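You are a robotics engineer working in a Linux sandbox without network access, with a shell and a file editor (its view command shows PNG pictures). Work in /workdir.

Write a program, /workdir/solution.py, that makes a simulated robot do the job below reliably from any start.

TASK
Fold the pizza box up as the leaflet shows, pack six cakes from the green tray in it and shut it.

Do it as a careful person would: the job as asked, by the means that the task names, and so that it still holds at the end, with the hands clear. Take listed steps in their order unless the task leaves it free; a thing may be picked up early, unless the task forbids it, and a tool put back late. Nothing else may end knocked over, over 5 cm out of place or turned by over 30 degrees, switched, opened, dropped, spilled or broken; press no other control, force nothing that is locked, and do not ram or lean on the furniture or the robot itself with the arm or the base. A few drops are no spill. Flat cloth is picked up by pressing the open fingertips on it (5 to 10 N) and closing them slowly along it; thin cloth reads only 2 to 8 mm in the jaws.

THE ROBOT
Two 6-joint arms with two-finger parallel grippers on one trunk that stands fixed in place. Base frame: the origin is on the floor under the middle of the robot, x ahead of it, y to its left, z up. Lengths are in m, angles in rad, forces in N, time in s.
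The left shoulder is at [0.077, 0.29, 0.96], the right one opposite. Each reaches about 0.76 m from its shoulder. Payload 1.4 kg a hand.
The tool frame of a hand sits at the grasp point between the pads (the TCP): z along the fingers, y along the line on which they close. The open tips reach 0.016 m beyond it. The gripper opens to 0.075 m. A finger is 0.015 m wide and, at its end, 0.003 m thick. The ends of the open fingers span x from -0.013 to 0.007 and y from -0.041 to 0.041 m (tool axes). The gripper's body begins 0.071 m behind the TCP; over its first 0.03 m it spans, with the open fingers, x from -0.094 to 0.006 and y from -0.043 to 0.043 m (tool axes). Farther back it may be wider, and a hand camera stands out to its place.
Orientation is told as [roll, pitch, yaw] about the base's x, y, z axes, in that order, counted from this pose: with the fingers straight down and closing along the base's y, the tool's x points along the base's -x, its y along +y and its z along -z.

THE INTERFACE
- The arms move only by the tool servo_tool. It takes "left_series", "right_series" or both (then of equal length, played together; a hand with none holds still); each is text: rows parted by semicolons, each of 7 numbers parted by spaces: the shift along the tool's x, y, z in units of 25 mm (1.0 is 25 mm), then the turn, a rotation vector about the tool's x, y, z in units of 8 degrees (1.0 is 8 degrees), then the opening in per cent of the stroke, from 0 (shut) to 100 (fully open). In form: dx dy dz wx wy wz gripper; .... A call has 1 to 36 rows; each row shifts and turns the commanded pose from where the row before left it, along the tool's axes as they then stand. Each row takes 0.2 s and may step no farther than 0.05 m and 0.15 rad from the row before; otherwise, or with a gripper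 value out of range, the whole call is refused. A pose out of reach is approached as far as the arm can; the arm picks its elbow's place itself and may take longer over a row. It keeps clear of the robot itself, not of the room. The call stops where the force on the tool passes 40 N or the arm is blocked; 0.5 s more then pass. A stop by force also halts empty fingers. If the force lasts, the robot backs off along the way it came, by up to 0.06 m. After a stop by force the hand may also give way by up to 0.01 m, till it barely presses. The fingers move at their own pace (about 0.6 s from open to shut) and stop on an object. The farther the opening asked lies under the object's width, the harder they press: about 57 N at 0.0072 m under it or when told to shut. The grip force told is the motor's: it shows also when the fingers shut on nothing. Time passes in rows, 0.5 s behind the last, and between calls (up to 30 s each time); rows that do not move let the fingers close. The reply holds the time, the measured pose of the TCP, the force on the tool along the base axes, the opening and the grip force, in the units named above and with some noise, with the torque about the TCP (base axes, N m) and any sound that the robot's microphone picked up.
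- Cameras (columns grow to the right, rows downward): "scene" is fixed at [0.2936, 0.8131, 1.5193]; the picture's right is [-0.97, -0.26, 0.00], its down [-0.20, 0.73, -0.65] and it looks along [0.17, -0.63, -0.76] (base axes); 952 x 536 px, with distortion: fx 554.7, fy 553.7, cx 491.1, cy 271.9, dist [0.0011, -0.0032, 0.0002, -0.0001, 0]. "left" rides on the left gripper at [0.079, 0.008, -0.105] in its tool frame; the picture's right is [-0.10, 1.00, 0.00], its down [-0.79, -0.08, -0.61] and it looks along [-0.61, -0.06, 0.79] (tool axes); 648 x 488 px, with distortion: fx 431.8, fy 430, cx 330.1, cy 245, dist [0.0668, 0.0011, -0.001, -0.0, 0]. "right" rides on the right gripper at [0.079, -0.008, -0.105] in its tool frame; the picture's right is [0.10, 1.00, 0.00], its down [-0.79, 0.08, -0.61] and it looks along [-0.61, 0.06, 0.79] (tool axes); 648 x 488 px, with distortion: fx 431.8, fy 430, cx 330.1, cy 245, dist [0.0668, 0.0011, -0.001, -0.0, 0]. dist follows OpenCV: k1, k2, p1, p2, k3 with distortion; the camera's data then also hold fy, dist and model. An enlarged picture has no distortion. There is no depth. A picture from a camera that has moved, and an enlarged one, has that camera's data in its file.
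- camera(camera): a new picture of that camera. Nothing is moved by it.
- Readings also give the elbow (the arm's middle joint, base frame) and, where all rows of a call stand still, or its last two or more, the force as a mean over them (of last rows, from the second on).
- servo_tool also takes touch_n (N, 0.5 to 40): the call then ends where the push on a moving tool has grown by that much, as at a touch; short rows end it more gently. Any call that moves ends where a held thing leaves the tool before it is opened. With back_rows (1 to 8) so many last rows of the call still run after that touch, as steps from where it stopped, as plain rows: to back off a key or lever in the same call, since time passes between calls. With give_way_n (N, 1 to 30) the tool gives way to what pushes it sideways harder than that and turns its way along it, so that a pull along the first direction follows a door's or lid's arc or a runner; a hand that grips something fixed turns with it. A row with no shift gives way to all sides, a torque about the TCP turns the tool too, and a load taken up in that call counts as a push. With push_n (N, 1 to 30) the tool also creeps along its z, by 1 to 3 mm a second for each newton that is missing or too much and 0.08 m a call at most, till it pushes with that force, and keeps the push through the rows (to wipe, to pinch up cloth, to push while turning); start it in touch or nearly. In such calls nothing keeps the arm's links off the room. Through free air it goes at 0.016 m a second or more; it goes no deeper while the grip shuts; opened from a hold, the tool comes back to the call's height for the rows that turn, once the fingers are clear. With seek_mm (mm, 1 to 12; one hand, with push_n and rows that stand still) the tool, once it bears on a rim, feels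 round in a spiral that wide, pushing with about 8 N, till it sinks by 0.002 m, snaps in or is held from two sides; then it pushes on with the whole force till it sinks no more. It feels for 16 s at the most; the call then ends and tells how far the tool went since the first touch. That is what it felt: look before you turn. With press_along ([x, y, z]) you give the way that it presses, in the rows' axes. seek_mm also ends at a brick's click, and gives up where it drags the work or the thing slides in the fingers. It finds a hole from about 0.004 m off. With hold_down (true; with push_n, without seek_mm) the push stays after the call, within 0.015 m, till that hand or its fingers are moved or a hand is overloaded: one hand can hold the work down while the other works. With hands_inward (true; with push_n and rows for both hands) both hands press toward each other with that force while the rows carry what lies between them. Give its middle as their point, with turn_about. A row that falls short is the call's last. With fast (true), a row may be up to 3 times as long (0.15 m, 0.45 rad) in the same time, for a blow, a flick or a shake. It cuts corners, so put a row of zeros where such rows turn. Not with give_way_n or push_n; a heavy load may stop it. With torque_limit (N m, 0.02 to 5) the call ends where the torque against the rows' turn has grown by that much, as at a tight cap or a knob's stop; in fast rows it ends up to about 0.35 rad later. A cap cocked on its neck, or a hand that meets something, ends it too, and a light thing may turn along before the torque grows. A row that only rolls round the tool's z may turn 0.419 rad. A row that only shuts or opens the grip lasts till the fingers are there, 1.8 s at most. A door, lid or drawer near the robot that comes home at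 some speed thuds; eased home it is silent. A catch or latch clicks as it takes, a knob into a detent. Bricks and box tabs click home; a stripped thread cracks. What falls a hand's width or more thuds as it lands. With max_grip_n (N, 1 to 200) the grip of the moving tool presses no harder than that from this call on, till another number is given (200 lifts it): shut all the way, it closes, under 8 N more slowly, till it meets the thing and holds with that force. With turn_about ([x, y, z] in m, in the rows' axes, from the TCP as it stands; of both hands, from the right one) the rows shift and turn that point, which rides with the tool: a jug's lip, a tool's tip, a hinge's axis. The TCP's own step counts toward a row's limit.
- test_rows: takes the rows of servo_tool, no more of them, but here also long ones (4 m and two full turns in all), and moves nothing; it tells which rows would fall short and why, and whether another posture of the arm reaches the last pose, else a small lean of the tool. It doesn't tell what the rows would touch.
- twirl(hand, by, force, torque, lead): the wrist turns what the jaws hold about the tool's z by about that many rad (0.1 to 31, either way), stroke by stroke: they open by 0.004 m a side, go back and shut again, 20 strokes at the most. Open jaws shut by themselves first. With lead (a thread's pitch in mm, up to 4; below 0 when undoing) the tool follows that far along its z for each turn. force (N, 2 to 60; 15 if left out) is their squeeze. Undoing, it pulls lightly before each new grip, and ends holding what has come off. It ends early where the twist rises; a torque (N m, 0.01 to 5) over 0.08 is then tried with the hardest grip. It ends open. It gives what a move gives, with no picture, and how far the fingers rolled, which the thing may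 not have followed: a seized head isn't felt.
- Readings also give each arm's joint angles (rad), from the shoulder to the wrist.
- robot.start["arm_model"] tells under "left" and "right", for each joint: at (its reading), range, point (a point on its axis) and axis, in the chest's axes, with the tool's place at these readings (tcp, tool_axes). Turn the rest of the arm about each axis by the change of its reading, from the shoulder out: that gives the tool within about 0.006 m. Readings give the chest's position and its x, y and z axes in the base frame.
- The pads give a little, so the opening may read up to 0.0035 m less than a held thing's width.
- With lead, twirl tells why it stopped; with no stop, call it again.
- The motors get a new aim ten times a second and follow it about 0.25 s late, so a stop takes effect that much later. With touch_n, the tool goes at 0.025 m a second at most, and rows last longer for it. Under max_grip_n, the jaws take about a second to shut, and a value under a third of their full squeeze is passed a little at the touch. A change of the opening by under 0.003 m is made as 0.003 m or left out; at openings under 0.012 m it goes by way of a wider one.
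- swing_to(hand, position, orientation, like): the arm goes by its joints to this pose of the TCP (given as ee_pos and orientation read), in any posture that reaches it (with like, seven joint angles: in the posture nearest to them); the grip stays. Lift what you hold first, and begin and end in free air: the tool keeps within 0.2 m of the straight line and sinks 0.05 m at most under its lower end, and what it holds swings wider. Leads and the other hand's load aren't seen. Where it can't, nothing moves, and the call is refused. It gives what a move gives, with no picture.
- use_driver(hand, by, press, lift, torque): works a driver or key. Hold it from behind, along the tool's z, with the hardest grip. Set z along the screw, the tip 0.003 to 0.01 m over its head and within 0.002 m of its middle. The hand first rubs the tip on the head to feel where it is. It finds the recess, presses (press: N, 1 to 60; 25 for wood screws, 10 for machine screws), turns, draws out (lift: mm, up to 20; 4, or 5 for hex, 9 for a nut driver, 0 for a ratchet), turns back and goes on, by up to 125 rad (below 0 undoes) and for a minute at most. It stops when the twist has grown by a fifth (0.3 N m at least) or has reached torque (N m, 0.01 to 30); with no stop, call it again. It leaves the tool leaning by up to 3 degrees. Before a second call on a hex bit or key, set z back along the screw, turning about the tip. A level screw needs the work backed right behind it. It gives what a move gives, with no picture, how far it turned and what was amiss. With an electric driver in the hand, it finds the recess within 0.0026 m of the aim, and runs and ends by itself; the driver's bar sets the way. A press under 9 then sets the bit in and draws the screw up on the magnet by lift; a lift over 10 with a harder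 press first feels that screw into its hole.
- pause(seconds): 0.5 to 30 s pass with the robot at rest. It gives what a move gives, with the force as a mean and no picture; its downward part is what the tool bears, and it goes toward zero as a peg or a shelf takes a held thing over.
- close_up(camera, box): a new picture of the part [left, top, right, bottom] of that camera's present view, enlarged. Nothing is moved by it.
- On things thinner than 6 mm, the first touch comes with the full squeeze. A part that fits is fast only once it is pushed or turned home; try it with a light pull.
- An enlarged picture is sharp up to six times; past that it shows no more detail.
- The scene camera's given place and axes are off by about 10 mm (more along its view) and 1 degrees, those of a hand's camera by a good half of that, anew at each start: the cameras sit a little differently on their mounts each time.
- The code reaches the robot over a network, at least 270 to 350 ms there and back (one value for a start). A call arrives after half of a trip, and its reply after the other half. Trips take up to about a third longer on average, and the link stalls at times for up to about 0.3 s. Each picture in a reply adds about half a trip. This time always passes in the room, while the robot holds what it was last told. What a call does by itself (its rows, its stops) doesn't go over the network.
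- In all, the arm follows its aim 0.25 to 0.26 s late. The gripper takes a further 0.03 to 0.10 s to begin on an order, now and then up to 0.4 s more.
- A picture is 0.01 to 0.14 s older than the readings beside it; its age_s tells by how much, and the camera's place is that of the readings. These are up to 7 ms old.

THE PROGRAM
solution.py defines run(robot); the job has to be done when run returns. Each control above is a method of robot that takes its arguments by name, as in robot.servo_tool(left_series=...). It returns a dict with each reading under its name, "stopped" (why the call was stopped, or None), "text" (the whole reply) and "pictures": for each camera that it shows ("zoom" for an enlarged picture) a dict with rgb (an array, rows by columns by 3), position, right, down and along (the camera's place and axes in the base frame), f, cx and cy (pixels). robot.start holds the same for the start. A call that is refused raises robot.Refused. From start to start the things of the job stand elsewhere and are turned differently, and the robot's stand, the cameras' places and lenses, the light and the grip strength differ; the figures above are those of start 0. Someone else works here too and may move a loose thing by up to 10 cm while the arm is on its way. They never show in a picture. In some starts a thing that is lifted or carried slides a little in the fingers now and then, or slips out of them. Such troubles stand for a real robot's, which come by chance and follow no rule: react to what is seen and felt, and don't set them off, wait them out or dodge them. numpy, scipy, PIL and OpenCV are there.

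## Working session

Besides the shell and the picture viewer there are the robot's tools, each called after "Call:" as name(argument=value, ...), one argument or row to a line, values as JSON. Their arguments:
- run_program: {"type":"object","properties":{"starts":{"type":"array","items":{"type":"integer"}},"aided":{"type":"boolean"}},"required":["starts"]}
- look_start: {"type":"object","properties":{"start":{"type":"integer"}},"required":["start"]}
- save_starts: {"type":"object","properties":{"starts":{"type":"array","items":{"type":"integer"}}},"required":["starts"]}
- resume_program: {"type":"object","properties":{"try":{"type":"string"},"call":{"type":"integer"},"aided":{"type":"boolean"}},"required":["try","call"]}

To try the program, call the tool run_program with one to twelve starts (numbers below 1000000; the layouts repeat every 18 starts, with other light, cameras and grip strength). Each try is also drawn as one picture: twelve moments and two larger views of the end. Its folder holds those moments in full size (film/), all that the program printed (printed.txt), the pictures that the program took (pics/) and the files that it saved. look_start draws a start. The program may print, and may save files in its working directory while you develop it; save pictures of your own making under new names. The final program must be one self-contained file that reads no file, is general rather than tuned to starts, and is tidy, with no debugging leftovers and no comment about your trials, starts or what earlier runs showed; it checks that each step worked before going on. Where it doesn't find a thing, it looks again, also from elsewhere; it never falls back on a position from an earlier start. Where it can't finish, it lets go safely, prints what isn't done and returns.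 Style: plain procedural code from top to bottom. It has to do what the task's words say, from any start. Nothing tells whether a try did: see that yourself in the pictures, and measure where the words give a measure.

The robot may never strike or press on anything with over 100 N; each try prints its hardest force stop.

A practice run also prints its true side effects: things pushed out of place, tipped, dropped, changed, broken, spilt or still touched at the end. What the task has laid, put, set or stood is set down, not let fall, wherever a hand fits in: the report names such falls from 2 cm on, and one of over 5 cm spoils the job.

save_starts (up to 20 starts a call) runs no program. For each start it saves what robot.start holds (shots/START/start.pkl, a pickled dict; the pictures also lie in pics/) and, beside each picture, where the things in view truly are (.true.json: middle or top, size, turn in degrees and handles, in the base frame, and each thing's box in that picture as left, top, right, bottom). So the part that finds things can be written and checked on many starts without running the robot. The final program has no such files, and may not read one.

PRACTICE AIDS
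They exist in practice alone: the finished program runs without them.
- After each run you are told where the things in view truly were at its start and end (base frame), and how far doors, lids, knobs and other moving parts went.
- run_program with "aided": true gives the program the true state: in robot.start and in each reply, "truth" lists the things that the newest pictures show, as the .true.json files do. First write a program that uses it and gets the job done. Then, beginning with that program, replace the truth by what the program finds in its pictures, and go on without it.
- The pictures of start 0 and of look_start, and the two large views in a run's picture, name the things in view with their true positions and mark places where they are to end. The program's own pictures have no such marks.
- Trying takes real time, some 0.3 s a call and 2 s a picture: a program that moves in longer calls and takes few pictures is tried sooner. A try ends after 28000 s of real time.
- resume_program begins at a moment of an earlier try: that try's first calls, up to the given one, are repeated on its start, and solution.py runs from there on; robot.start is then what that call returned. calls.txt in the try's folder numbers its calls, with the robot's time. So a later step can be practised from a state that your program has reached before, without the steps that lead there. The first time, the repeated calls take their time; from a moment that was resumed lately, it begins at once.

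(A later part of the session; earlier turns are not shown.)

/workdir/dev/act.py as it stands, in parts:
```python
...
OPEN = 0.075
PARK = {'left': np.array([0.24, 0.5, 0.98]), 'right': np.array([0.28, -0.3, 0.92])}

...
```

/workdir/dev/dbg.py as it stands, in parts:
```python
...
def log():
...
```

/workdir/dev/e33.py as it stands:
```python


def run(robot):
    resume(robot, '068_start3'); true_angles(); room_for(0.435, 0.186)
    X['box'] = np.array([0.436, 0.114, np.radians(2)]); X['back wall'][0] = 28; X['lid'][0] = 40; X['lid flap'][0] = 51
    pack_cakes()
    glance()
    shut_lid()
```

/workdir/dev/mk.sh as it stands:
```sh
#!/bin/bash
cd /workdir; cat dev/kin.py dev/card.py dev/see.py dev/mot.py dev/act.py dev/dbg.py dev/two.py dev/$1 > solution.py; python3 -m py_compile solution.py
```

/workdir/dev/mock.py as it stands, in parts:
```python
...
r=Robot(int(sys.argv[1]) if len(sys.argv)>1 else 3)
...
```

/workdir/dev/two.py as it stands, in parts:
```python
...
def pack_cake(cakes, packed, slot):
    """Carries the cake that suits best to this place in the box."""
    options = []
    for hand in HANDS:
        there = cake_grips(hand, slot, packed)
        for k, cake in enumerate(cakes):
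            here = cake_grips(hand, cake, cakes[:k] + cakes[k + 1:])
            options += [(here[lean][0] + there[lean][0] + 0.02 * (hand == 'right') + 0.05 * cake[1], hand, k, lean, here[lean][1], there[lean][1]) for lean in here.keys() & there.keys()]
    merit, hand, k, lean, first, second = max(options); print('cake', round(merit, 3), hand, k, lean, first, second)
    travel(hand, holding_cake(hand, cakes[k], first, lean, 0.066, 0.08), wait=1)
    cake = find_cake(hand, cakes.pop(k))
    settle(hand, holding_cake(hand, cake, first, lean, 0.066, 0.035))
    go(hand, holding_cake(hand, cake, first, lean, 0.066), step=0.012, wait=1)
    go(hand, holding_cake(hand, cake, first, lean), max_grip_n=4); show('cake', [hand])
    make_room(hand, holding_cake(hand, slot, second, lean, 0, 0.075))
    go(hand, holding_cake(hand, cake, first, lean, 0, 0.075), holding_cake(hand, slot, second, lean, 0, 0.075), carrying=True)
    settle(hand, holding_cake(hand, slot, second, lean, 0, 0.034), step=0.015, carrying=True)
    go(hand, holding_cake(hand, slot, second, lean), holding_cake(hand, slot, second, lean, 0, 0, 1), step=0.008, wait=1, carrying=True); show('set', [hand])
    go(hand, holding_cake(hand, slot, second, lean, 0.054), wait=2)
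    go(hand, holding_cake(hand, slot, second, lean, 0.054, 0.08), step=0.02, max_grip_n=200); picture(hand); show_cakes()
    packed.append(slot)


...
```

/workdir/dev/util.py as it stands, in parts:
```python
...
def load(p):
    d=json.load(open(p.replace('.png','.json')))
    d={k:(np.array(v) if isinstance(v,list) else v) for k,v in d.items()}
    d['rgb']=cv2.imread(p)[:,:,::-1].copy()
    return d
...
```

```bash
cd /workdir && sh dev/mk.sh e33.py && time python3 dev/mock.py 3 459 | grep -v '^[-\[]' | uniq | tail -40; python3 - <<'EOF'
import pickle,numpy as np
D=pickle.load(open('/workdir/runs/068_start3/log.pkl','rb'))
for n,r,*_ in D['PICS']:
    c=[t['centre'][:2] for t in r.get('truth',[]) if t['name']=='cake' and t['centre'][0]<.43 and t['centre'][1]>-.13]
    if c: print(round(r['time']),n,c,end='; ')
EOF
```

```text
REACH left -0.18 2 17 [-0.76  1.34  0.24  1.56  0.1  -1.53]
cakes in []
cake 0.544 right 4 30 0 -15
cakes in []
cake 0.527 right 3 24 0 -15
cakes in []
cake 0.525 left 1 24 0 0
  tight route left -12
CLOSE -6 at 27/31 ['left'] ['pack_cakes', 'pack_cake', 'travel', 'go']
NEAR -4 at 28/31
CLOSE 3 at 1/4 ['left'] ['pack_cakes', 'pack_cake', 'settle', 'go']
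NEAR 14 at 0/4
CLOSE 7 at 0/4 ['left'] ['run', 'pack_cakes', 'pack_cake', 'go']
NEAR 20 at 0/4
CLOSE 20 at 0/1 ['left'] ['run', 'pack_cakes', 'pack_cake', 'go']
CLOSE 1 at 1/13 ['left'] ['run', 'pack_cakes', 'pack_cake', 'go']
NEAR 12 at 1/13
cakes in []
cake 0.536 right 1 24 0 15
cakes in []
cake 0.554 right 0 12 0 0
cakes in []
CARD left -7 11 13
CARD left -20 11 13
CARD left -32 6 13
CARD left -26 0 6
CARD left -26 0 13
CARD left -26 0 3
CARD left -26 0 10
CLOSE 30 at 8/10 ['left', 'right'] ['<module>', 'run', 'shut_lid']
CARD left -26 0 10
CLOSE 26 at 6/10 ['left', 'right'] ['<module>', 'run', 'shut_lid']
CARD left -26 0 10
CARD left -26 0 2
CARD left -26 0 10
CARD left -26 0 6
CARD left -26 0 14
CARD left -31 1 2
CARD left -31 0 3
mock: time 1390 calls 85 pics 27
1002 left [[0.376, -0.093]]; 1002 right [[0.376, -0.093]]; 1002 zoom [[0.376, -0.093]]; 1020 left [[0.376, -0.093]]; 1020 zoom [[0.376, -0.093]]; 1040 left [[0.376, -0.093]]; 1073 left [[0.376, -0.093]]; 1073 right [[0.376, -0.093]]; 1073 zoom [[0.376, -0.093]]; 1092 left [[0.376, -0.093]]; 1145 zoom [[0.376, -0.093]]; 1179 scene [[0.403, -0.106]]; 1182 scene [[0.403, -0.106]]; 1182 right [[0.403, -0.106]]; 1186 scene [[0.403, -0.106]]; 1186 right [[0.403, -0.106]]; 1190 scene [[0.403, -0.106]]; 1190 right [[0.403, -0.106]]; 1194 scene [[0.403, -0.106]]; 1194 right [[0.403, -0.106]]; 1197 scene [[0.403, -0.106]]; 1197 right [[0.403, -0.106]]; 1202 right [[0.403, -0.106]]; 1206 scene [[0.403, -0.106]]; 1206 right [[0.403, -0.106]]; 1209 scene [[0.403, -0.106]]; 1209 right [[0.403, -0.106]]; 1213 scene [[0.403, -0.106]]; 1213 right [[0.403, -0.106]]; 1216 right [[0.403, -0.106]]; 1222 right [[0.403, -0.106]]; 1234 right [[0.403, -0.106]]; 1242 left [[0.403, -0.106]]; 
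real	0m4.475s
user	0m4.513s
sys	0m0.093s
```

```bash
cd /workdir && sed -i "s/0.02 \* (hand == 'right')/0.08 * (hand == 'right')/" dev/two.py && sed -i "s/'right': np.array(\[0.28, -0.3, 0.92\])/'right': np.array([0.26, -0.42, 0.94])/" dev/act.py && sh dev/mk.sh e33.py && time python3 dev/mock.py 3 459 | grep -v '^[-\[]\|^CARD\|^cakes' | uniq | tail -40
```

```text
resumed 1145.2 1145.2
cake 0.534 left 2 6 90 -15
REACH left -0.12 2 5 [-0.76  1.41  0.24  1.49  0.1  -1.53]
REACH left -0.11 0 4 [-0.76  1.43  0.24  1.47  0.1  -1.53]
REACH left -0.09 0 1 [-0.76  1.47  0.24  1.42  0.1  -1.53]
REACH left -0.18 2 17 [-0.76  1.34  0.24  1.56  0.1  -1.53]
cake 0.604 right 4 30 0 -15
cake 0.587 right 3 24 0 -15
cake 0.576 right 1 30 0 15
cake 0.596 right 1 24 0 15
cake 0.614 right 0 12 0 0
CLOSE 30 at 8/10 ['left', 'right'] ['<module>', 'run', 'shut_lid']
CLOSE 26 at 6/10 ['left', 'right'] ['<module>', 'run', 'shut_lid']
mock: time 1380 calls 83 pics 27
real	0m4.370s
user	0m4.513s
sys	0m0.064s
```

```bash
cd /workdir && ls && wc -l dev/*.py | tail -60 && cat dev/e33.py
```

```text
__pycache__
dev
pics
runs
shots
solution.py
start0
   137 dev/act.py
    81 dev/card.py
   130 dev/dbg.py
     5 dev/e16.py
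     6 dev/e17.py
    14 dev/e18.py
     7 dev/e19.py
     6 dev/e20.py
    27 dev/e21.py
     5 dev/e22.py
    11 dev/e23.py
     8 dev/e24.py
     6 dev/e25.py
     6 dev/e26.py
     7 dev/e27.py
     7 dev/e28.py
    15 dev/e29.py
     8 dev/e30.py
    23 dev/e31.py
    10 dev/e32.py
     8 dev/e33.py
    17 dev/geo.py
    65 dev/kin.py
    13 dev/lay.py
     6 dev/lg.py
    45 dev/mock.py
   141 dev/mot.py
    33 dev/old_pinch.py
    25 dev/old_wall.py
    22 dev/ov.py
    12 dev/plan.py
   213 dev/see.py
    14 dev/sheet.py
   619 dev/two.py
   538 dev/two_v1.py
    19 dev/util.py
  2309 total


def run(robot):
    resume(robot, '068_start3'); true_angles(); room_for(0.435, 0.186)
    X['box'] = np.array([0.436, 0.114, np.radians(2)]); X['back wall'][0] = 28; X['lid'][0] = 40; X['lid flap'][0] = 51
    pack_cakes()
    glance()
    shut_lid()
```

```bash
cd /workdir && cat dev/kin.py dev/card.py dev/mot.py
```

```text
import itertools
import re
import numpy as np
import cv2
from scipy.optimize import least_squares
from scipy.spatial.distance import cdist
from scipy.spatial.transform import Rotation

HANDS = ('left', 'right')
SHOULDER = {'left': np.array([0.06, 0.3, 0.96]), 'right': np.array([0.06, -0.3, 0.96])}
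UP = np.array([0.0, 0.0, 1.0])
DOWN = np.diag([-1.0, 1.0, -1.0])
TIP = np.array([0.0, 0.0, 0.016])
WRIST = np.array([-0.0441, 0.0, -0.1825])
STIFFNESS = np.array([80.0, 80.0, 80.0, 10.0, 10.0, 10.0])


def turned(vector):
    return cv2.Rodrigues(np.asarray(vector, float))[0]


def rot(axis, degrees):
    return turned(unit(axis) * np.radians(degrees))


def cross(a, b):
    return np.array([a[1] * b[2] - a[2] * b[1], a[2] * b[0] - a[0] * b[2], a[0] * b[1] - a[1] * b[0]])


def unit(v):
    return np.asarray(v, float) / np.linalg.norm(v)


def joints(hand, tip, R):
    """Joint angles for a fingertip pose, and the least margin to a limit (negative: out of reach)."""
    w = tip + R @ WRIST - SHOULDER[hand]
    turn = np.arctan2(w[1], w[0])
    out = np.array([np.cos(turn), np.sin(turn), 0.0])
    pitch = np.arctan2(R[:, 2] @ out, R[2, 2]) % (2 * np.pi)
    swing = np.arcsin(np.clip(R[:, 2] @ cross(UP, out), -1, 1))
    axis = np.sin(pitch) * UP - np.cos(pitch) * out
    roll = np.arctan2(axis @ R[:, 1], -axis @ R[:, 0])
    r, h = w @ out - 0.02 - 0.074 * np.sin(pitch), w[2] - 0.074 * np.cos(pitch)
    span = np.hypot(r, h)
    bend = np.arccos(np.clip((span ** 2 - 0.264 ** 2 - 0.2522 ** 2) / (2 * 0.264 * 0.2522), -1, 1))
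    lift = np.arctan2(r, h) - np.arctan2(0.2522 * np.sin(bend), 0.264 + 0.2522 * np.cos(bend))
    elbow = bend + 0.2405
    wrist = pitch - lift - elbow
    margin = min(2.059 - lift, 3.054 - elbow, 1.535 - abs(wrist), 1.535 - abs(swing), 2.059 - abs(roll), (0.5162 - span) * 8)
    return np.array([turn, lift, elbow, wrist, swing, roll]), margin


def chain(hand, q):
    """Fingertip pose, joint places and joint axes for the given joint angles."""
    out = np.array([np.cos(q[0]), np.sin(q[0]), 0.0])
    side = cross(UP, out)
    points = [SHOULDER[hand], SHOULDER[hand] + 0.02 * out]
    for length, angle in [(0.264, q[1]), (0.2522, q[1] + q[2] - 0.2405), (0.074, q[1] + q[2] + q[3])]:
        along = np.sin(angle) * out + np.cos(angle) * UP
        points.append(points[-1] + length * along)
    axis = cross(along, side)
    z = np.cos(q[4]) * along + np.sin(q[4]) * side
    x = -np.cos(q[5]) * axis + np.sin(q[5]) * cross(axis, z)
    R = np.array([x, cross(z, x), z]).T
    return points[-1] - R @ WRIST, R, np.array(points + points[-1:]), np.array([UP, side, side, side, axis, z])


TABLE = 0.74
HALF_CARD = 0.0015


def blank():
    """Panels of the flat blank as name: (parent, outline in m). An outline starts with its hinge and runs anticlockwise.
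    The box frame has u across the blank, v from the front wall to the lid and z up."""
    panels = {
        'base': (None, [(-101.5, -81.5), (101.5, -81.5), (101.5, 81.5), (-101.5, 81.5)]),
        'front wall': ('base', [(101.5, -81.5), (-101.5, -81.5), (-101.5, -132.5), (101.5, -132.5)]),
        'wall top': ('front wall', [(97.3, -132.5), (-97.3, -132.5), (-97.1, -139.5), (97.1, -139.5)]),
        'inner wall': ('wall top', [(97.1, -139.5), (-97.1, -139.5), (-95.1, -188), (-73, -188), (-71.4, -191), (-39.8, -191), (-38, -188),
                                    (38, -188), (39.8, -191), (71.4, -191), (73, -188), (95.1, -188)]),
        'back wall': ('base', [(-101.5, 81.5), (101.5, 81.5), (101.5, 132.5), (-101.5, 132.5)]),
        'lid': ('back wall', [(-97.5, 132.5), (97.5, 132.5), (97.5, 285.8), (-97.5, 285.8)]),
        'lid flap': ('lid', [(-92, 285.8), (92, 285.8), (80.7, 328.8), (-80.7, 328.8)])}
    for name, parent, outline in [
            ('side', 'base', [(101.5, 78.3), (101.5, -78.3), (152.4, -78.3), (152.4, 78.3)]),
            ('front ear', 'side', [(150.6, -78.3), (104.8, -78.3), (104.8, -136.5), (140, -136.5), (150.6, -117)]),
            ('back ear', 'side', [(104.8, 78.3), (150.6, 78.3), (150.6, 117), (140, 136.5), (104.8, 136.5)]),
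            ('wing', 'lid', [(97.5, 279), (97.5, 137.8), (104.7, 139), (113, 144), (124, 156), (140.6, 186), (140.6, 262)])]:
        mirrored = [(-u, v) for u, v in outline[1::-1] + outline[:1:-1]]
        for where, points in (('far ', outline), ('near ', mirrored)):
            panels[where + name] = (where + parent if parent == 'side' else parent, points)
    return {name: (parent, np.array([(u / 1000, v / 1000, HALF_CARD) for u, v in points])) for name, (parent, points) in panels.items()}


PANELS = blank()


def inside(outline, points):
    hull = outline if len(outline) < 12 else outline[[0, 1, 2, -1]]
    edges = np.roll(hull, -1, 0) - hull
    d = points[:, None] - hull
    return (edges[:, 0] * d[..., 1] - edges[:, 1] * d[..., 0] > 0).all(1)


def rims():
    """Points along the cut edges, the direction into the card at each, and its panel."""
    slots = [np.array([(u, -0.0735, HALF_CARD), (u + 0.0365, -0.0735, HALF_CARD), (u + 0.0365, -0.0785, HALF_CARD), (u, -0.0785, HALF_CARD)])
             for u in (-0.074, 0.0375)]
    points = []
    for name, outline in [(name, outline) for name, (_, outline) in PANELS.items()] + [('base', slot) for slot in slots]:
        others = [o for other, (_, o) in PANELS.items() if other != name]
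        for a, b in zip(outline, np.roll(outline, -1, 0)):
            n, inward = int(np.linalg.norm(b - a) / 0.005), np.cross(UP, unit(b - a))
            points += [(p, inward, NAMES.index(name)) for p in (a + (b - a) * (k + 0.5) / n for k in range(n))
                       if not any(inside(o, (p - 0.001 * inward)[None])[0] for o in others)]
    return [np.array(column) for column in zip(*points)]


NAMES = list(PANELS)
BOUNDS = [np.array([end(outline, 0) for _, outline in PANELS.values()]) for end in (np.min, np.max)]
RIM, RIM_INWARD, RIM_PANEL = rims()

# What is estimated from pictures: the box's place (x, y, turn), its hinge angles (degrees), each arm's errors
# (joint offsets, shift of its base, its camera's seat), the scene camera's seat and the wobble of one view.
X = {'box': np.zeros(3), 'left': np.zeros(15), 'right': np.zeros(15), 'scene': np.zeros(6), 'wobble': np.zeros(6),
     **{name: np.zeros(1) for name in NAMES[1:]}}


def box_frame():
    return np.array([*X['box'][:2], TABLE]), turned(UP * X['box'][2])


def panel_frames(angles={}):
    """Turn and shift that take each panel from the flat blank to where it is, or would be with these hinge angles."""
    frames = {'base': box_frame()[::-1]}
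    for name in NAMES[1:]:
        parent, outline = PANELS[name]
        A, a = frames[parent]
        R = rot(outline[1] - outline[0], angles.get(name, X[name][0]))
        frames[name] = A @ R, a + A @ (outline[0] - R @ outline[0])
    return [np.array(column) for column in zip(*frames.values())]


def placed(points, panels):
    turns, shifts = panel_frames()
    return np.einsum('nij,nj->ni', turns[panels], points) + shifts[panels]


S = {'left end': 0.65}
FRICTION = np.array([0.0035, 0.015, 0.011, 0.012, 0.009, 0.008])
FLEX = np.array([0.0005, 0.0005, 0.00025])


def pose(tip, R, grip=0.0, push=(0, 0, 0), twist=(0, 0, 0)):
    """What a hand is to do: fingertip place, axes, opening (m), and the force and torque it is to exert."""
    return np.array(tip, float), R, grip, np.array([*push, *twist], float)


def measured(hand):
    return true_pose(hand, *read_pose(S['reply'], hand))


def resync(hand, grip):
    S['aim', hand] = pose(*measured(hand), grip)
    S['sent', hand] = read_pose(S['reply'], hand)
    S['slack', hand], S['trim', hand] = np.zeros(6), np.zeros(3)


def begin(robot):
    S['robot'], S['reply'] = robot, robot.start
    for hand in HANDS:
        resync(hand, min(0.075, robot.start[hand + '_grip_width']))


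def readings(hand, aim):
    """The joint readings at which the hand truly is at this pose, and their margin to a limit."""
    q, margin = joints(hand, aim[0] - X[hand][6:9], aim[1])
    q = q - X[hand][:6]
    return q, min(margin + 0.1, joints(hand, *chain(hand, q)[:2])[1])


def strained(hand, aim, slack=0.0):
    """The pose to ask of the soft arm so that it comes to `aim` and pushes as wanted there."""
    q = readings(hand, (aim[0] + FLEX * aim[3][:3], aim[1]))[0]
    tip, _, points, axes = chain(hand, q)
    torque = np.cross(axes, tip - points) @ aim[3][:3] + axes @ aim[3][3:]
    return pose(*chain(hand, q + torque / STIFFNESS + slack)[:2], aim[2])


def command(hand, aim):
    moved = readings(hand, aim)[0] - readings(hand, S['aim', hand])[0]
    S['slack', hand] = np.clip(S['slack', hand] + 3 * moved, -FRICTION, FRICTION)
    return strained(hand, (aim[0] + S['trim', hand], *aim[1:]), S['slack', hand])[:2]


def between(a, b, step, turn):
    w = Rotation.from_matrix(a[1].T @ b[1]).as_rotvec()
    n = int(np.ceil(max(1e-6, np.linalg.norm(b[0] - a[0]) / step, np.linalg.norm(w) / turn, np.linalg.norm(b[3][:3] - a[3][:3]) / 3)))
    return [(a[0] + (b[0] - a[0]) * k, a[1] @ Rotation.from_rotvec(w * k).as_matrix(), a[2] + (b[2] - a[2]) * k, a[3] + (b[3] - a[3]) * k)
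            for k in np.arange(1, n + 1) / n]


def through(hand, poses, step=0.03, turn=0.1):
    poses = [S['aim', hand], *poses]
    return [p for a, b in zip(poses, poses[1:]) for p in between(a, b, step, turn)]


def row(hand, aim):
    (a, A), (b, B) = S['sent', hand], command(hand, aim)
    shift = A.T @ (b - B @ TIP - a + A @ TIP)
    turn = Rotation.from_matrix(A.T @ B).as_rotvec()
    part = min(1.0, 0.049 / max(np.linalg.norm(shift), 1e-9), 0.148 / max(np.linalg.norm(turn), 1e-9))
    B = A @ Rotation.from_rotvec(turn * part).as_matrix()
    S['sent', hand], S['aim', hand] = (a - A @ TIP + A @ shift * part + B @ TIP, B), aim
    return ' '.join('%.5f' % x for x in [*shift * part / 0.025, *np.degrees(turn * part) / 8, np.clip(aim[2] / 0.00075, 0, 100)])


def play(paths, carrying=False, **options):
    """Runs the hands along their lists of poses, while a hand that has none keeps up its push; False if the robot stopped or fell short."""
    paths = {hand: paths.get(hand, [S['aim', hand]]) for hand in HANDS if hand in paths or S['aim', hand][3].any()}
    done, n = 0, max(len(path) for path in paths.values())
    paths = {hand: path + path[-1:] * (n - len(path)) for hand, path in paths.items()}
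    check(paths)
    while done < n:
        series = {hand + '_series': ';'.join(row(hand, aim) for aim in path[done:done + 36]) for hand, path in paths.items()}
        reply = S['reply'] = S['robot'].servo_tool(**series, **options)
        log()
        S['clicks'] = S.get('clicks', 0) + reply['text'].count('click')
        if reply['stopped'] or 'commanded pose' in reply['text'] or 'out of reach' in reply['text']:
            for hand in HANDS:
                if reply['stopped'] or hand + ' hand' in reply['text']:
                    resync(hand, S['aim', hand][2])
            slipped = re.search(r'row (\d+).*left the tool', reply['stopped'] or '')
            if carrying or not slipped:
                return False
            rest = {hand: path[done + int(slipped[1]) - 1:] for hand, path in paths.items()}
            return play({hand: path[:1] * 2 + path for hand, path in rest.items()}, **options)
        done += 36
    return True


def go(hand, *poses, step=0.03, turn=0.1, wait=0, **options):
    return play({hand: through(hand, poses, step, turn) + [poses[-1]] * wait}, **options)


def settle(hand, *poses, **options):
    """Goes through these poses in free air and from then on makes up for what the soft arm lies off the last."""
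    go(hand, *poses, wait=2, **options)
    S['trim', hand] = np.clip(S['trim', hand] + poses[-1][0] - measured(hand)[0], -0.015, 0.015)


FINGER_BALLS = [(-0.003, 0.003, -0.006, 0.006), (-0.012, 0.007, -0.03, 0.011), (-0.012, 0.012, -0.062, 0.016), (-0.04, 0.01, -0.062, 0.014),
                (-0.072, 0.01, -0.075, 0.013), (-0.01, 0.025, -0.095, 0.018), (-0.075, 0.025, -0.095, 0.018)]
HAND_BALLS = [(x, y, -0.105, 0.021) for x in (-0.014, -0.074) for y in (-0.024, 0.024)] + [
    (-0.044, 0, -0.135, 0.032), (-0.044, 0, -0.17, 0.034), (0.087, 0, -0.13, 0.024), (0.04, 0, -0.135, 0.01)]


def spheres(hand, aim):
    """Balls (x, y, z, radius) that cover the arm at this pose, from the fingertips to the shoulder."""
    tip, R, gap = aim[:3]
    _, _, points, axes = chain(hand, joints(hand, tip, R)[0])
    balls = np.array([(x, side * (y + gap / 2), z, r) for x, y, z, r in FINGER_BALLS for side in (-1, 1)] + HAND_BALLS)
    balls[:, :3] = tip + balls[:, :3] @ R.T
    arm = [points[4] + axes[4] * 0.05 * np.sign(axes[4] @ (points[1] - points[0] + UP * 0.02))]
    arm += [points[k] + (points[k - 1] - points[k]) * (i + 1) / n for k, n in ((4, 2), (3, 6), (2, 6)) for i in range(n)]
    return np.vstack([balls, np.c_[arm, np.full(len(arm), 0.036)]])


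def claimed(hand, aim):
    """The balls where the robot takes the arm to be when it is sent to this pose."""
    return spheres(hand, strained(hand, aim))


def apart(a, b):
    return (cdist(a[:, :3], b[:, :3]) - a[:, 3:] - b[:, 3]).min()


def off_card(balls, frames=None):
    turns, shifts = frames or panel_frames()
    local = np.einsum('kji,nkj->nki', turns, balls[:, None, :3] - shifts)
    return (np.linalg.norm(local - np.clip(local, *BOUNDS), axis=2) - balls[:, 3:]).min()


def off_trunk(balls, rise=0.0):
    """The room that the balls leave to the trunk's front plate, also while they rise by so much, and to the left end of the work place."""
    plate = np.hypot(np.maximum(balls[:, 0] - 0.16, 0), np.maximum(abs(balls[:, 2] + rise / 2 - 0.865) - 0.025 - rise / 2, 0))
    return (np.minimum(plate, S['left end'] - balls[:, 1]) - balls[:, 3])[:-8].min()
```

```bash
cd /workdir && cat dev/see.py dev/act.py
```

```text
ARM_DOUBT = np.array([0.025, 0.015, 0.015, 0.04, 0.05, 0.08, 0.012, 0.012, 0.012, 0.005, 0.005, 0.005, 0.012, 0.012, 0.012])
SCENE_DOUBT = np.array([0.01, 0.01, 0.02, 0.018, 0.018, 0.018])
WOBBLE = np.array([0.001, 0.001, 0.001, 0.005, 0.005, 0.005])
BOX_DOUBT = np.array([0.05, 0.05, 0.3])
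CUBE = np.array([(x, y, z) for x in (-1, 1) for y in (-1, 1) for z in (-1, 1)])
FINGER = np.array([(0.006, -0.001, 0.001), (0.006, 0.004, 0.001), (-0.012, 0.004, 0.001), (-0.012, -0.001, 0.001), (0.008, -0.003, -0.076),
                   (0.008, 0.027, -0.076), (-0.085, -0.003, -0.072), (-0.085, 0.02, -0.072), (0.008, 0.027, -0.065)])
FINGER_ENDS = np.array([(0.005, -0.0395, 0.0), (0.005, 0.0395, 0.0)])
FINGER_OUTLINES = [[(-50, 62), (-38, 48), (-6, 2), (0, 0), (6, 2), (12, 24), (13, 64)], [(-4, 66), (-8, 24), (-6, 3), (0, 0), (7, 3), (45, 51), (60, 64)]]


def read_pose(reply, hand):
    R = Rotation.from_euler('xyz', reply[hand + '_orientation']).as_matrix() @ DOWN
    return np.array(reply[hand + '_ee_pos']) + R @ TIP, R


def true_pose(hand, tip, R):
    tip, R = chain(hand, joints(hand, tip, R)[0] + X[hand][:6])[:2]
    return tip + X[hand][6:9], R


def blot(view, points):
    hull = cv2.convexHull(np.clip(project(view, points), -9999, 9999).astype(np.int32))
    cv2.fillPoly(view['open'], [hull], 0)
    cv2.polylines(view['open'], [hull], True, 0, 16)


def view_of(name, picture, reply):
    """A picture with what is needed to place its camera, an image in which card is brighter than table, and a mask of the robot."""
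    view = dict(picture, name=name, axes=np.array([picture['right'], picture['down'], picture['along']], float).T)
    view['logs'] = np.log(cv2.GaussianBlur(np.asarray(picture['rgb'], np.float32), (0, 0), 1.0) + 5)
    view['cardness'] = view['logs'] @ np.float32([-0.5, 1.0, 0.5])
    view['open'] = np.zeros(view['cardness'].shape, np.float32)
    view['open'][4:-4, 4:-4] = 1
    if name in HANDS:
        view['tool'] = read_pose(reply, name)
        view['open'][410:] = 0
    for hand in [name] if name in HANDS else HANDS:
        tip, R = true_pose(hand, *read_pose(reply, hand))
        for sign in (-1, 1):
            blot(view, tip + ((FINGER + [0, reply[hand + '_grip_width'] / 2, 0]) * [1, sign, 1]) @ R.T)
        if name == 'scene':
            blot(view, tip + (CUBE * [0.1, 0.075, 0.04] + [0, 0, -0.125]) @ R.T)
            points = [*chain(hand, joints(hand, tip, R)[0])[2][1:5], tip + R @ [-0.044, 0, -0.12]]
                blot(view, np.vstack([a + CUBE * 0.037, b + CUBE * 0.037]))
    return view


def lens(view):
    """Place and axes of a view's camera under the present estimates."""
    position, axes = np.array(view['position'], float), view['axes']
    seat = X[view['name']][-6:] + X['wobble']
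    position, axes = position + axes @ seat[:3], axes @ turned(seat[3:])
    if view['name'] in HANDS:
        tip, R = true_pose(view['name'], *view['tool'])
        change = R @ view['tool'][1].T
        position, axes = tip + change @ (position - view['tool'][0]), change @ axes
    return position, axes


def project(view, points):
    position, axes = lens(view)
    q = (points - position) @ axes
    xy = q[..., :2] / np.maximum(q[..., 2:], 0.01)
    k = view.get('dist', (0, 0))
    r2 = np.minimum((xy ** 2).sum(-1, keepdims=True), 2.0)
    return xy * (1 + k[0] * r2 + k[1] * r2 ** 2) * [view['f'], view.get('fy', view['f'])] + [view['cx'], view['cy']]


def sample(image, pixels):
    flat = np.clip(pixels, -9999, 9999).reshape(-1, pixels.shape[-2], 2).astype(np.float32)
    return cv2.remap(image, flat, None, cv2.INTER_LINEAR, borderMode=cv2.BORDER_REPLICATE).reshape(pixels.shape[:-1] + image.shape[2:])


def visible_rim(view, panels=NAMES):
    """The rim points of these panels, on the face turned to the camera, that no other panel hides."""
    eye = lens(view)[0]
    turns, shifts = panel_frames()
    eyes = np.einsum('nji,nj->ni', turns, eye - shifts)
    keep = np.isin(RIM_PANEL, [NAMES.index(name) for name in panels])
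    points, inward, panel = RIM[keep].copy(), RIM_INWARD[keep], RIM_PANEL[keep]
    points[:, 2] += np.sign(eyes[panel, 2] - HALF_CARD) * HALF_CARD
    world = placed(points, panel)
    seen = np.ones(len(points), bool)
    for k, name in enumerate(NAMES):
        local = (world - shifts[k]) @ turns[k]
        part = (HALF_CARD - local[:, 2]) / (eyes[k, 2] - local[:, 2] + 1e-9)
        seen &= ~((panel != k) & (part > 0) & (part < 1) & inside(PANELS[name][1], local + part[:, None] * (eyes[k] - local)))
    points, inward, panel, world = points[seen], inward[seen], panel[seen], world[seen]
    pixels = project(view, world)
    tangent = project(view, placed(points + np.cross(inward, UP) * 0.001, panel)) - pixels
    normal = tangent[:, ::-1] * [-1, 1] / (np.linalg.norm(tangent, axis=1, keepdims=True) + 1e-9)
    normal *= np.sign(((project(view, placed(points + inward * 0.001, panel)) - pixels) * normal).sum(1, keepdims=True))
    return points, panel, pixels, normal


def edge_strength(view, pixels, normal, width=1.5):
    """How clearly the picture steps up to card along the normal at these pixels, from 0 to 1."""
    along = normal[..., ::-1] * [-2, 2]
    step = sum(sample(view['cardness'], pixels + normal * width + k * along) - sample(view['cardness'], pixels - normal * width + k * along)
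               for k in (-1, 0, 1)) / 3
    step = np.maximum(step, 0)
    return step / (step + 0.15) * sample(view['open'], pixels)


def match(view, reach):
    """Pairs the visible rim points with the picture's edges within reach (pixels)."""
    points, panel, pixels, normal = visible_rim(view)
    if not len(points):
        return view, points, panel, pixels, normal, 0
    offsets = np.arange(-reach, reach + 0.1, 0.5)
    strength = edge_strength(view, pixels[:, None] + normal[:, None] * offsets[:, None], normal[:, None])
    best = (strength * np.exp(-0.5 * (offsets / reach) ** 2 * (reach > 4))).argmax(1)
    good = (strength[np.arange(len(best)), best] > 0.28) & (best > 0) & (best < len(offsets) - 1)
    expected = sample(view['open'], pixels[None]).sum()
    return view, points[good], panel[good], (pixels + normal * offsets[best][:, None])[good], normal[good], expected


def misfit(pairs):
    return np.concatenate([[]] + [((project(view, placed(points, panel)) - pixels) * normal).sum(1) for view, points, panel, pixels, normal, _ in pairs])


def solve(pairs, priors, scale=1.5, also=list):
    """Adjusts the estimates named in priors (name: (expected value, doubt)) to the paired points."""
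    centre, doubt = (np.concatenate([np.broadcast_to(prior[k], X[name].shape) for name, prior in priors.items()]) for k in (0, 1))
    ends = np.cumsum([len(X[name]) for name in priors])[:-1]

    def residual(x):
        X.update(zip(priors, np.split(centre + x * doubt, ends)))
        error = misfit(pairs) / scale
        return np.concatenate([0.5 * np.sign(error) * np.sqrt(np.log1p(error ** 2)), x, also()])

    residual(least_squares(residual, (np.concatenate([X[name] for name in priors]) - centre) / doubt, max_nfev=12, xtol=1e-4).x)


def refine(views, doubts, reaches=(12, 7, 4, 3)):
    priors = {name: (X[name].copy(), doubt) for name, doubt in doubts.items()}
    for reach in reaches:
        solve([match(view, reach) for view in views], priors, max(1.2, reach / 3))


def support(view):
    """How many rim points lie on edges of the picture, and what part of those in view that is."""
    pairs = match(view, 3)
    count = (np.abs(misfit([pairs])) < 2).sum()
    return count, count / max(pairs[-1], 1)


def search_box(view, shift, turn, step):
    """Puts the box where its rim fits the picture best, within this shift and turn."""
    points, panel, _, normal = visible_rim(view)
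    pick = slice(None, None, 2)
    centre = box_frame()[0]
    world = placed(points, panel)[pick] - centre
    blur = np.clip(0.4 * step * view['f'] / np.linalg.norm(lens(view)[0] - centre), 1.5, 8)
    soft = cv2.GaussianBlur(view['cardness'], (0, 0), blur)
    slope = np.dstack(np.gradient(soft)[::-1]) * (2.5 * blur * view['open'][..., None])
    slope = (slope / (np.linalg.norm(slope, axis=2, keepdims=True) + 0.15)).astype(np.float32)
    steps = np.arange(-round(shift / step), round(shift / step) + 1) * step
    shifts = np.stack(np.meshgrid(steps, steps, [0.0]), -1).reshape(-1, 3)
    best = -1
    for angle in np.arange(-round(turn / step / 4), round(turn / step / 4) + 1) * step * 4:
        base = centre + world @ turned(UP * angle).T
        direction = normal[pick] @ turned(UP * angle)[:2, :2]
        score = np.maximum((sample(slope, project(view, base + shifts[:, None])) * direction).sum(-1), -0.1).sum(1)
        if score.max() > best:
            best, change = score.max(), [*shifts[score.argmax()][:2], angle]
    X['box'] = X['box'] + change


def finger_pixels(hand, views):
    """Where the ends of the open fingers are in that hand's pictures."""
    slopes = [np.sqrt(sum((d ** 2).sum(2) for d in np.gradient(view['logs'], axis=(0, 1)))) for view in views]
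    edges = sum(slope / (slope + 0.05) for slope in slopes).astype(np.float32)
    tip, R = true_pose(hand, *views[0]['tool'])
    sign = 1 if hand == 'left' else -1
    found = []
    for outline, (x, y) in zip(FINGER_OUTLINES[::sign], project(views[0], tip + FINGER_ENDS @ R.T).astype(int)):
        pattern = cv2.polylines(np.zeros((141, 141), np.float32), [np.int32(np.multiply(outline, [sign, 1]) + 70)], False, 1, 2)
        score = cv2.filter2D(edges, -1, pattern - cv2.GaussianBlur(pattern, (0, 0), 3))[y - 60:y + 61, x - 60:x + 61]
        found.append(np.add(cv2.minMaxLoc(score)[3], [x - 60, y - 60]))
    return np.array(found)


def calibrate(hand, replies, scene):
    """Finds the arm's errors from its pictures of its fingers and the box; returns the part of the rim points that agree."""
    views = [view_of(hand, reply['pictures'][hand], reply) for reply in replies]
    ends = finger_pixels(hand, views)

    def fingers():
        tip, R = true_pose(hand, *views[0]['tool'])
        return (project(views[0], tip + FINGER_ENDS @ R.T) - ends).ravel() / 1.5

    priors = {hand: (0, ARM_DOUBT)}
    solve([], priors, also=fingers)
    views = [view_of(hand, reply['pictures'][hand], reply) for reply in replies]
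    pairs = [match(scene, 3)] if scene else []
    if scene:
        priors.update(box=(X['box'].copy(), BOX_DOUBT), scene=(0, SCENE_DOUBT))
    for view in views:
        box = X['box']
        search_box(view, 0.04, 0.16, 0.005)
        refine([view], {'box': BOX_DOUBT, 'wobble': WOBBLE * 8}, (16, 10, 6, 3))
        if support(view)[1] > 0.6:
            pairs.append(match(view, 3))
        X['box'], X['wobble'] = box, np.zeros(6)
        for scale in (20, 3):
            solve(pairs, priors, scale, fingers)
    solve(pairs[:bool(scene)] + [match(view, 5) for view in views], priors, also=fingers)
    return np.mean([support(view)[1] for view in views])


GAZE = unit([-0.36, 0.0, 0.93])
EYE = np.array([0.079, 0.0, -0.121])
OPEN = 0.075
PARK = {'left': np.array([0.24, 0.5, 0.98]), 'right': np.array([0.26, -0.42, 0.94])}


def facing(x):
    """Axes of an upright tool whose x points this way."""
    return np.array([unit(x), cross(-UP, unit(x)), -UP]).T


def outward(hand, point):
    return unit((point - SHOULDER[hand]) * [1, 1, 0])


def on_box(u, v, z=0.0):
    origin, B = box_frame()
    return origin + B @ [u, v, z]


def margin(hand, *poses):
    return min(readings(hand, aim)[1] for aim in poses)


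def eased(hand, aim, pivot=None, limit=60):
    """The pose, leaned toward the shoulder about its tip or a pivot as far as the arm needs to reach it."""
    pivot = aim[0] if pivot is None else pivot
    turns = (rot(cross(outward(hand, aim[0]), UP), lean) for lean in range(0, limit + 1, 2))
    poses = ((pivot + T @ (aim[0] - pivot), T @ aim[1], *aim[2:]) for T in turns)
    return next((p for p in poses if margin(hand, p) > 0.05), aim)


def viewing(hand, point, R, distance=0.3):
    return eased(hand, pose(point - R @ (EYE + GAZE * distance), R, OPEN), point)


def other(hand):
    return HANDS[hand == 'left']


def raised(hand, aim, height):
    return eased(hand, pose([*aim[0][:2], max(aim[0][2], TABLE + height)], aim[1], aim[2]))


def parked(hand):
    return pose(PARK[hand], facing(-outward(hand, PARK[hand])), S['aim', hand][2])


def route(hand, aim):
    """A way through free air to this pose, and the room that it leaves beyond what is needed."""
    start, rest, frames = pose(*S['aim', hand][:3]), claimed(other(hand), S['aim', other(hand)]), panel_frames()

    def room(p):
        balls = spheres(hand, p)
        return np.array([apart(claimed(hand, p), rest) - 0.04, off_card(balls, frames) - 0.025, off_trunk(balls) - 0.015,
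                         (balls[:, 2] - balls[:, 3]).min() - TABLE - 0.05, margin(hand, p) * 0.1])

    excused = np.minimum(np.minimum(room(start), room(aim)) - 0.003, 0)
    best = -np.inf, None
    for stops in [[]] + [[raised(hand, p, height) for p in (start, aim)] for height in (0.15, 0.22, 0.3)] + [
            [raised(hand, start, height), parked(hand), raised(hand, aim, height)] for height in (0.1, 0.3)]:
        q = [joints(hand, *p[:2])[0] for p in [start, *stops, aim]]
        way = [pose(*chain(hand, a + (b - a) * k)[:2], aim[2]) for a, b in zip(q, q[1:])
               for k in np.linspace(0, 1, 2 + int(np.linalg.norm((b - a) * [1.3, 1.3, 1, 1, 1, 1]) / 0.13))[1:]]
        best = max(best, (min((room(p) - excused).min() for p in way), way), key=lambda option: option[0])
        if best[0] >= 0:
            break
    return best[::-1]


def park(hand):
    S['trim', hand] = np.zeros(3)
    go(hand, *route(hand, parked(hand))[0], step=0.045, turn=0.145)


def make_room(hand, aim, needed=False):
    """Parks the other arm if it is idle and in the way of this pose."""
    idle = S['aim', other(hand)]
    if not idle[3].any() and (needed or apart(claimed(hand, aim), claimed(other(hand), idle)) < 0.033):
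        park(other(hand))


def travel(hand, aim, *then, **options):
    """Goes to a pose through free air, and on through further poses in straight lines."""
    make_room(hand, aim, route(hand, aim)[1] < 0)
    way, room = route(hand, aim)
    S['trim', hand] = np.zeros(3)
    if room < -0.005: print('  tight route', hand, round(room * 1000))
    return go(hand, *way, *then, step=0.045, turn=0.145, **options)


def picture(name):
    reply = {**S['reply'], **S['robot'].camera(camera=name)}
    logpic(name, reply)
    return reply


def zoomed(point, size):
    """An enlarged view of the scene camera round this point."""
    x, y = project(S['scene'], point)
    half = size * S['scene']['f'] / np.linalg.norm(point - S['scene']['position'])
    box = np.clip([x - 1.77 * half, y - half, x + 1.77 * half, y + half], 0, [951, 535] * 2)
    reply = {**S['reply'], **S['robot'].close_up(camera='scene', box=box.astype(int).tolist())}
    logpic('zoom', reply)
    return view_of('scene', reply['pictures']['zoom'], reply)


def survey(hand, shots, scene=None):
    """Calibrates an arm from pictures of the box, each given as (u, v, roll, lean sideways, lean to the shoulder)."""
    replies = []
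    for u, v, roll, sideways, back in shots:
        point = on_box(u / 1000, v / 1000)
        out = outward(hand, point)
        aim = viewing(hand, point, rot(out, sideways) @ rot(cross(out, UP), back) @ rot(UP, roll) @ facing(-out))
        if aim[0][0] > 0.26 and travel(hand, aim, wait=1):
            replies.append(picture(hand))
    quality = calibrate(hand, replies, scene)
    S['aim', hand] = pose(*measured(hand), OPEN)
    print('calibrated', hand, len(replies), round(quality, 2), np.round(X[hand] * 1000))
    return quality


def overview(hand, point, back, distance=0.36):
    out = outward(hand, point)
    travel(hand, viewing(hand, point, rot(cross(out, UP), back) @ facing(-out), distance), wait=1)
    return picture(hand)


def crease(name, place):
    """A point on the table under a panel's hinge, the way from its parent to it, and its width."""
    outline = PANELS[name][1]
    along = unit(outline[1] - outline[0])
    out = cross(UP, along)
    point = (outline[0] + outline[1]) / 2 + np.abs(along) * place
    return on_box(*point[:2]), box_frame()[1] @ out, ((outline - outline[0]) @ out).max()
```

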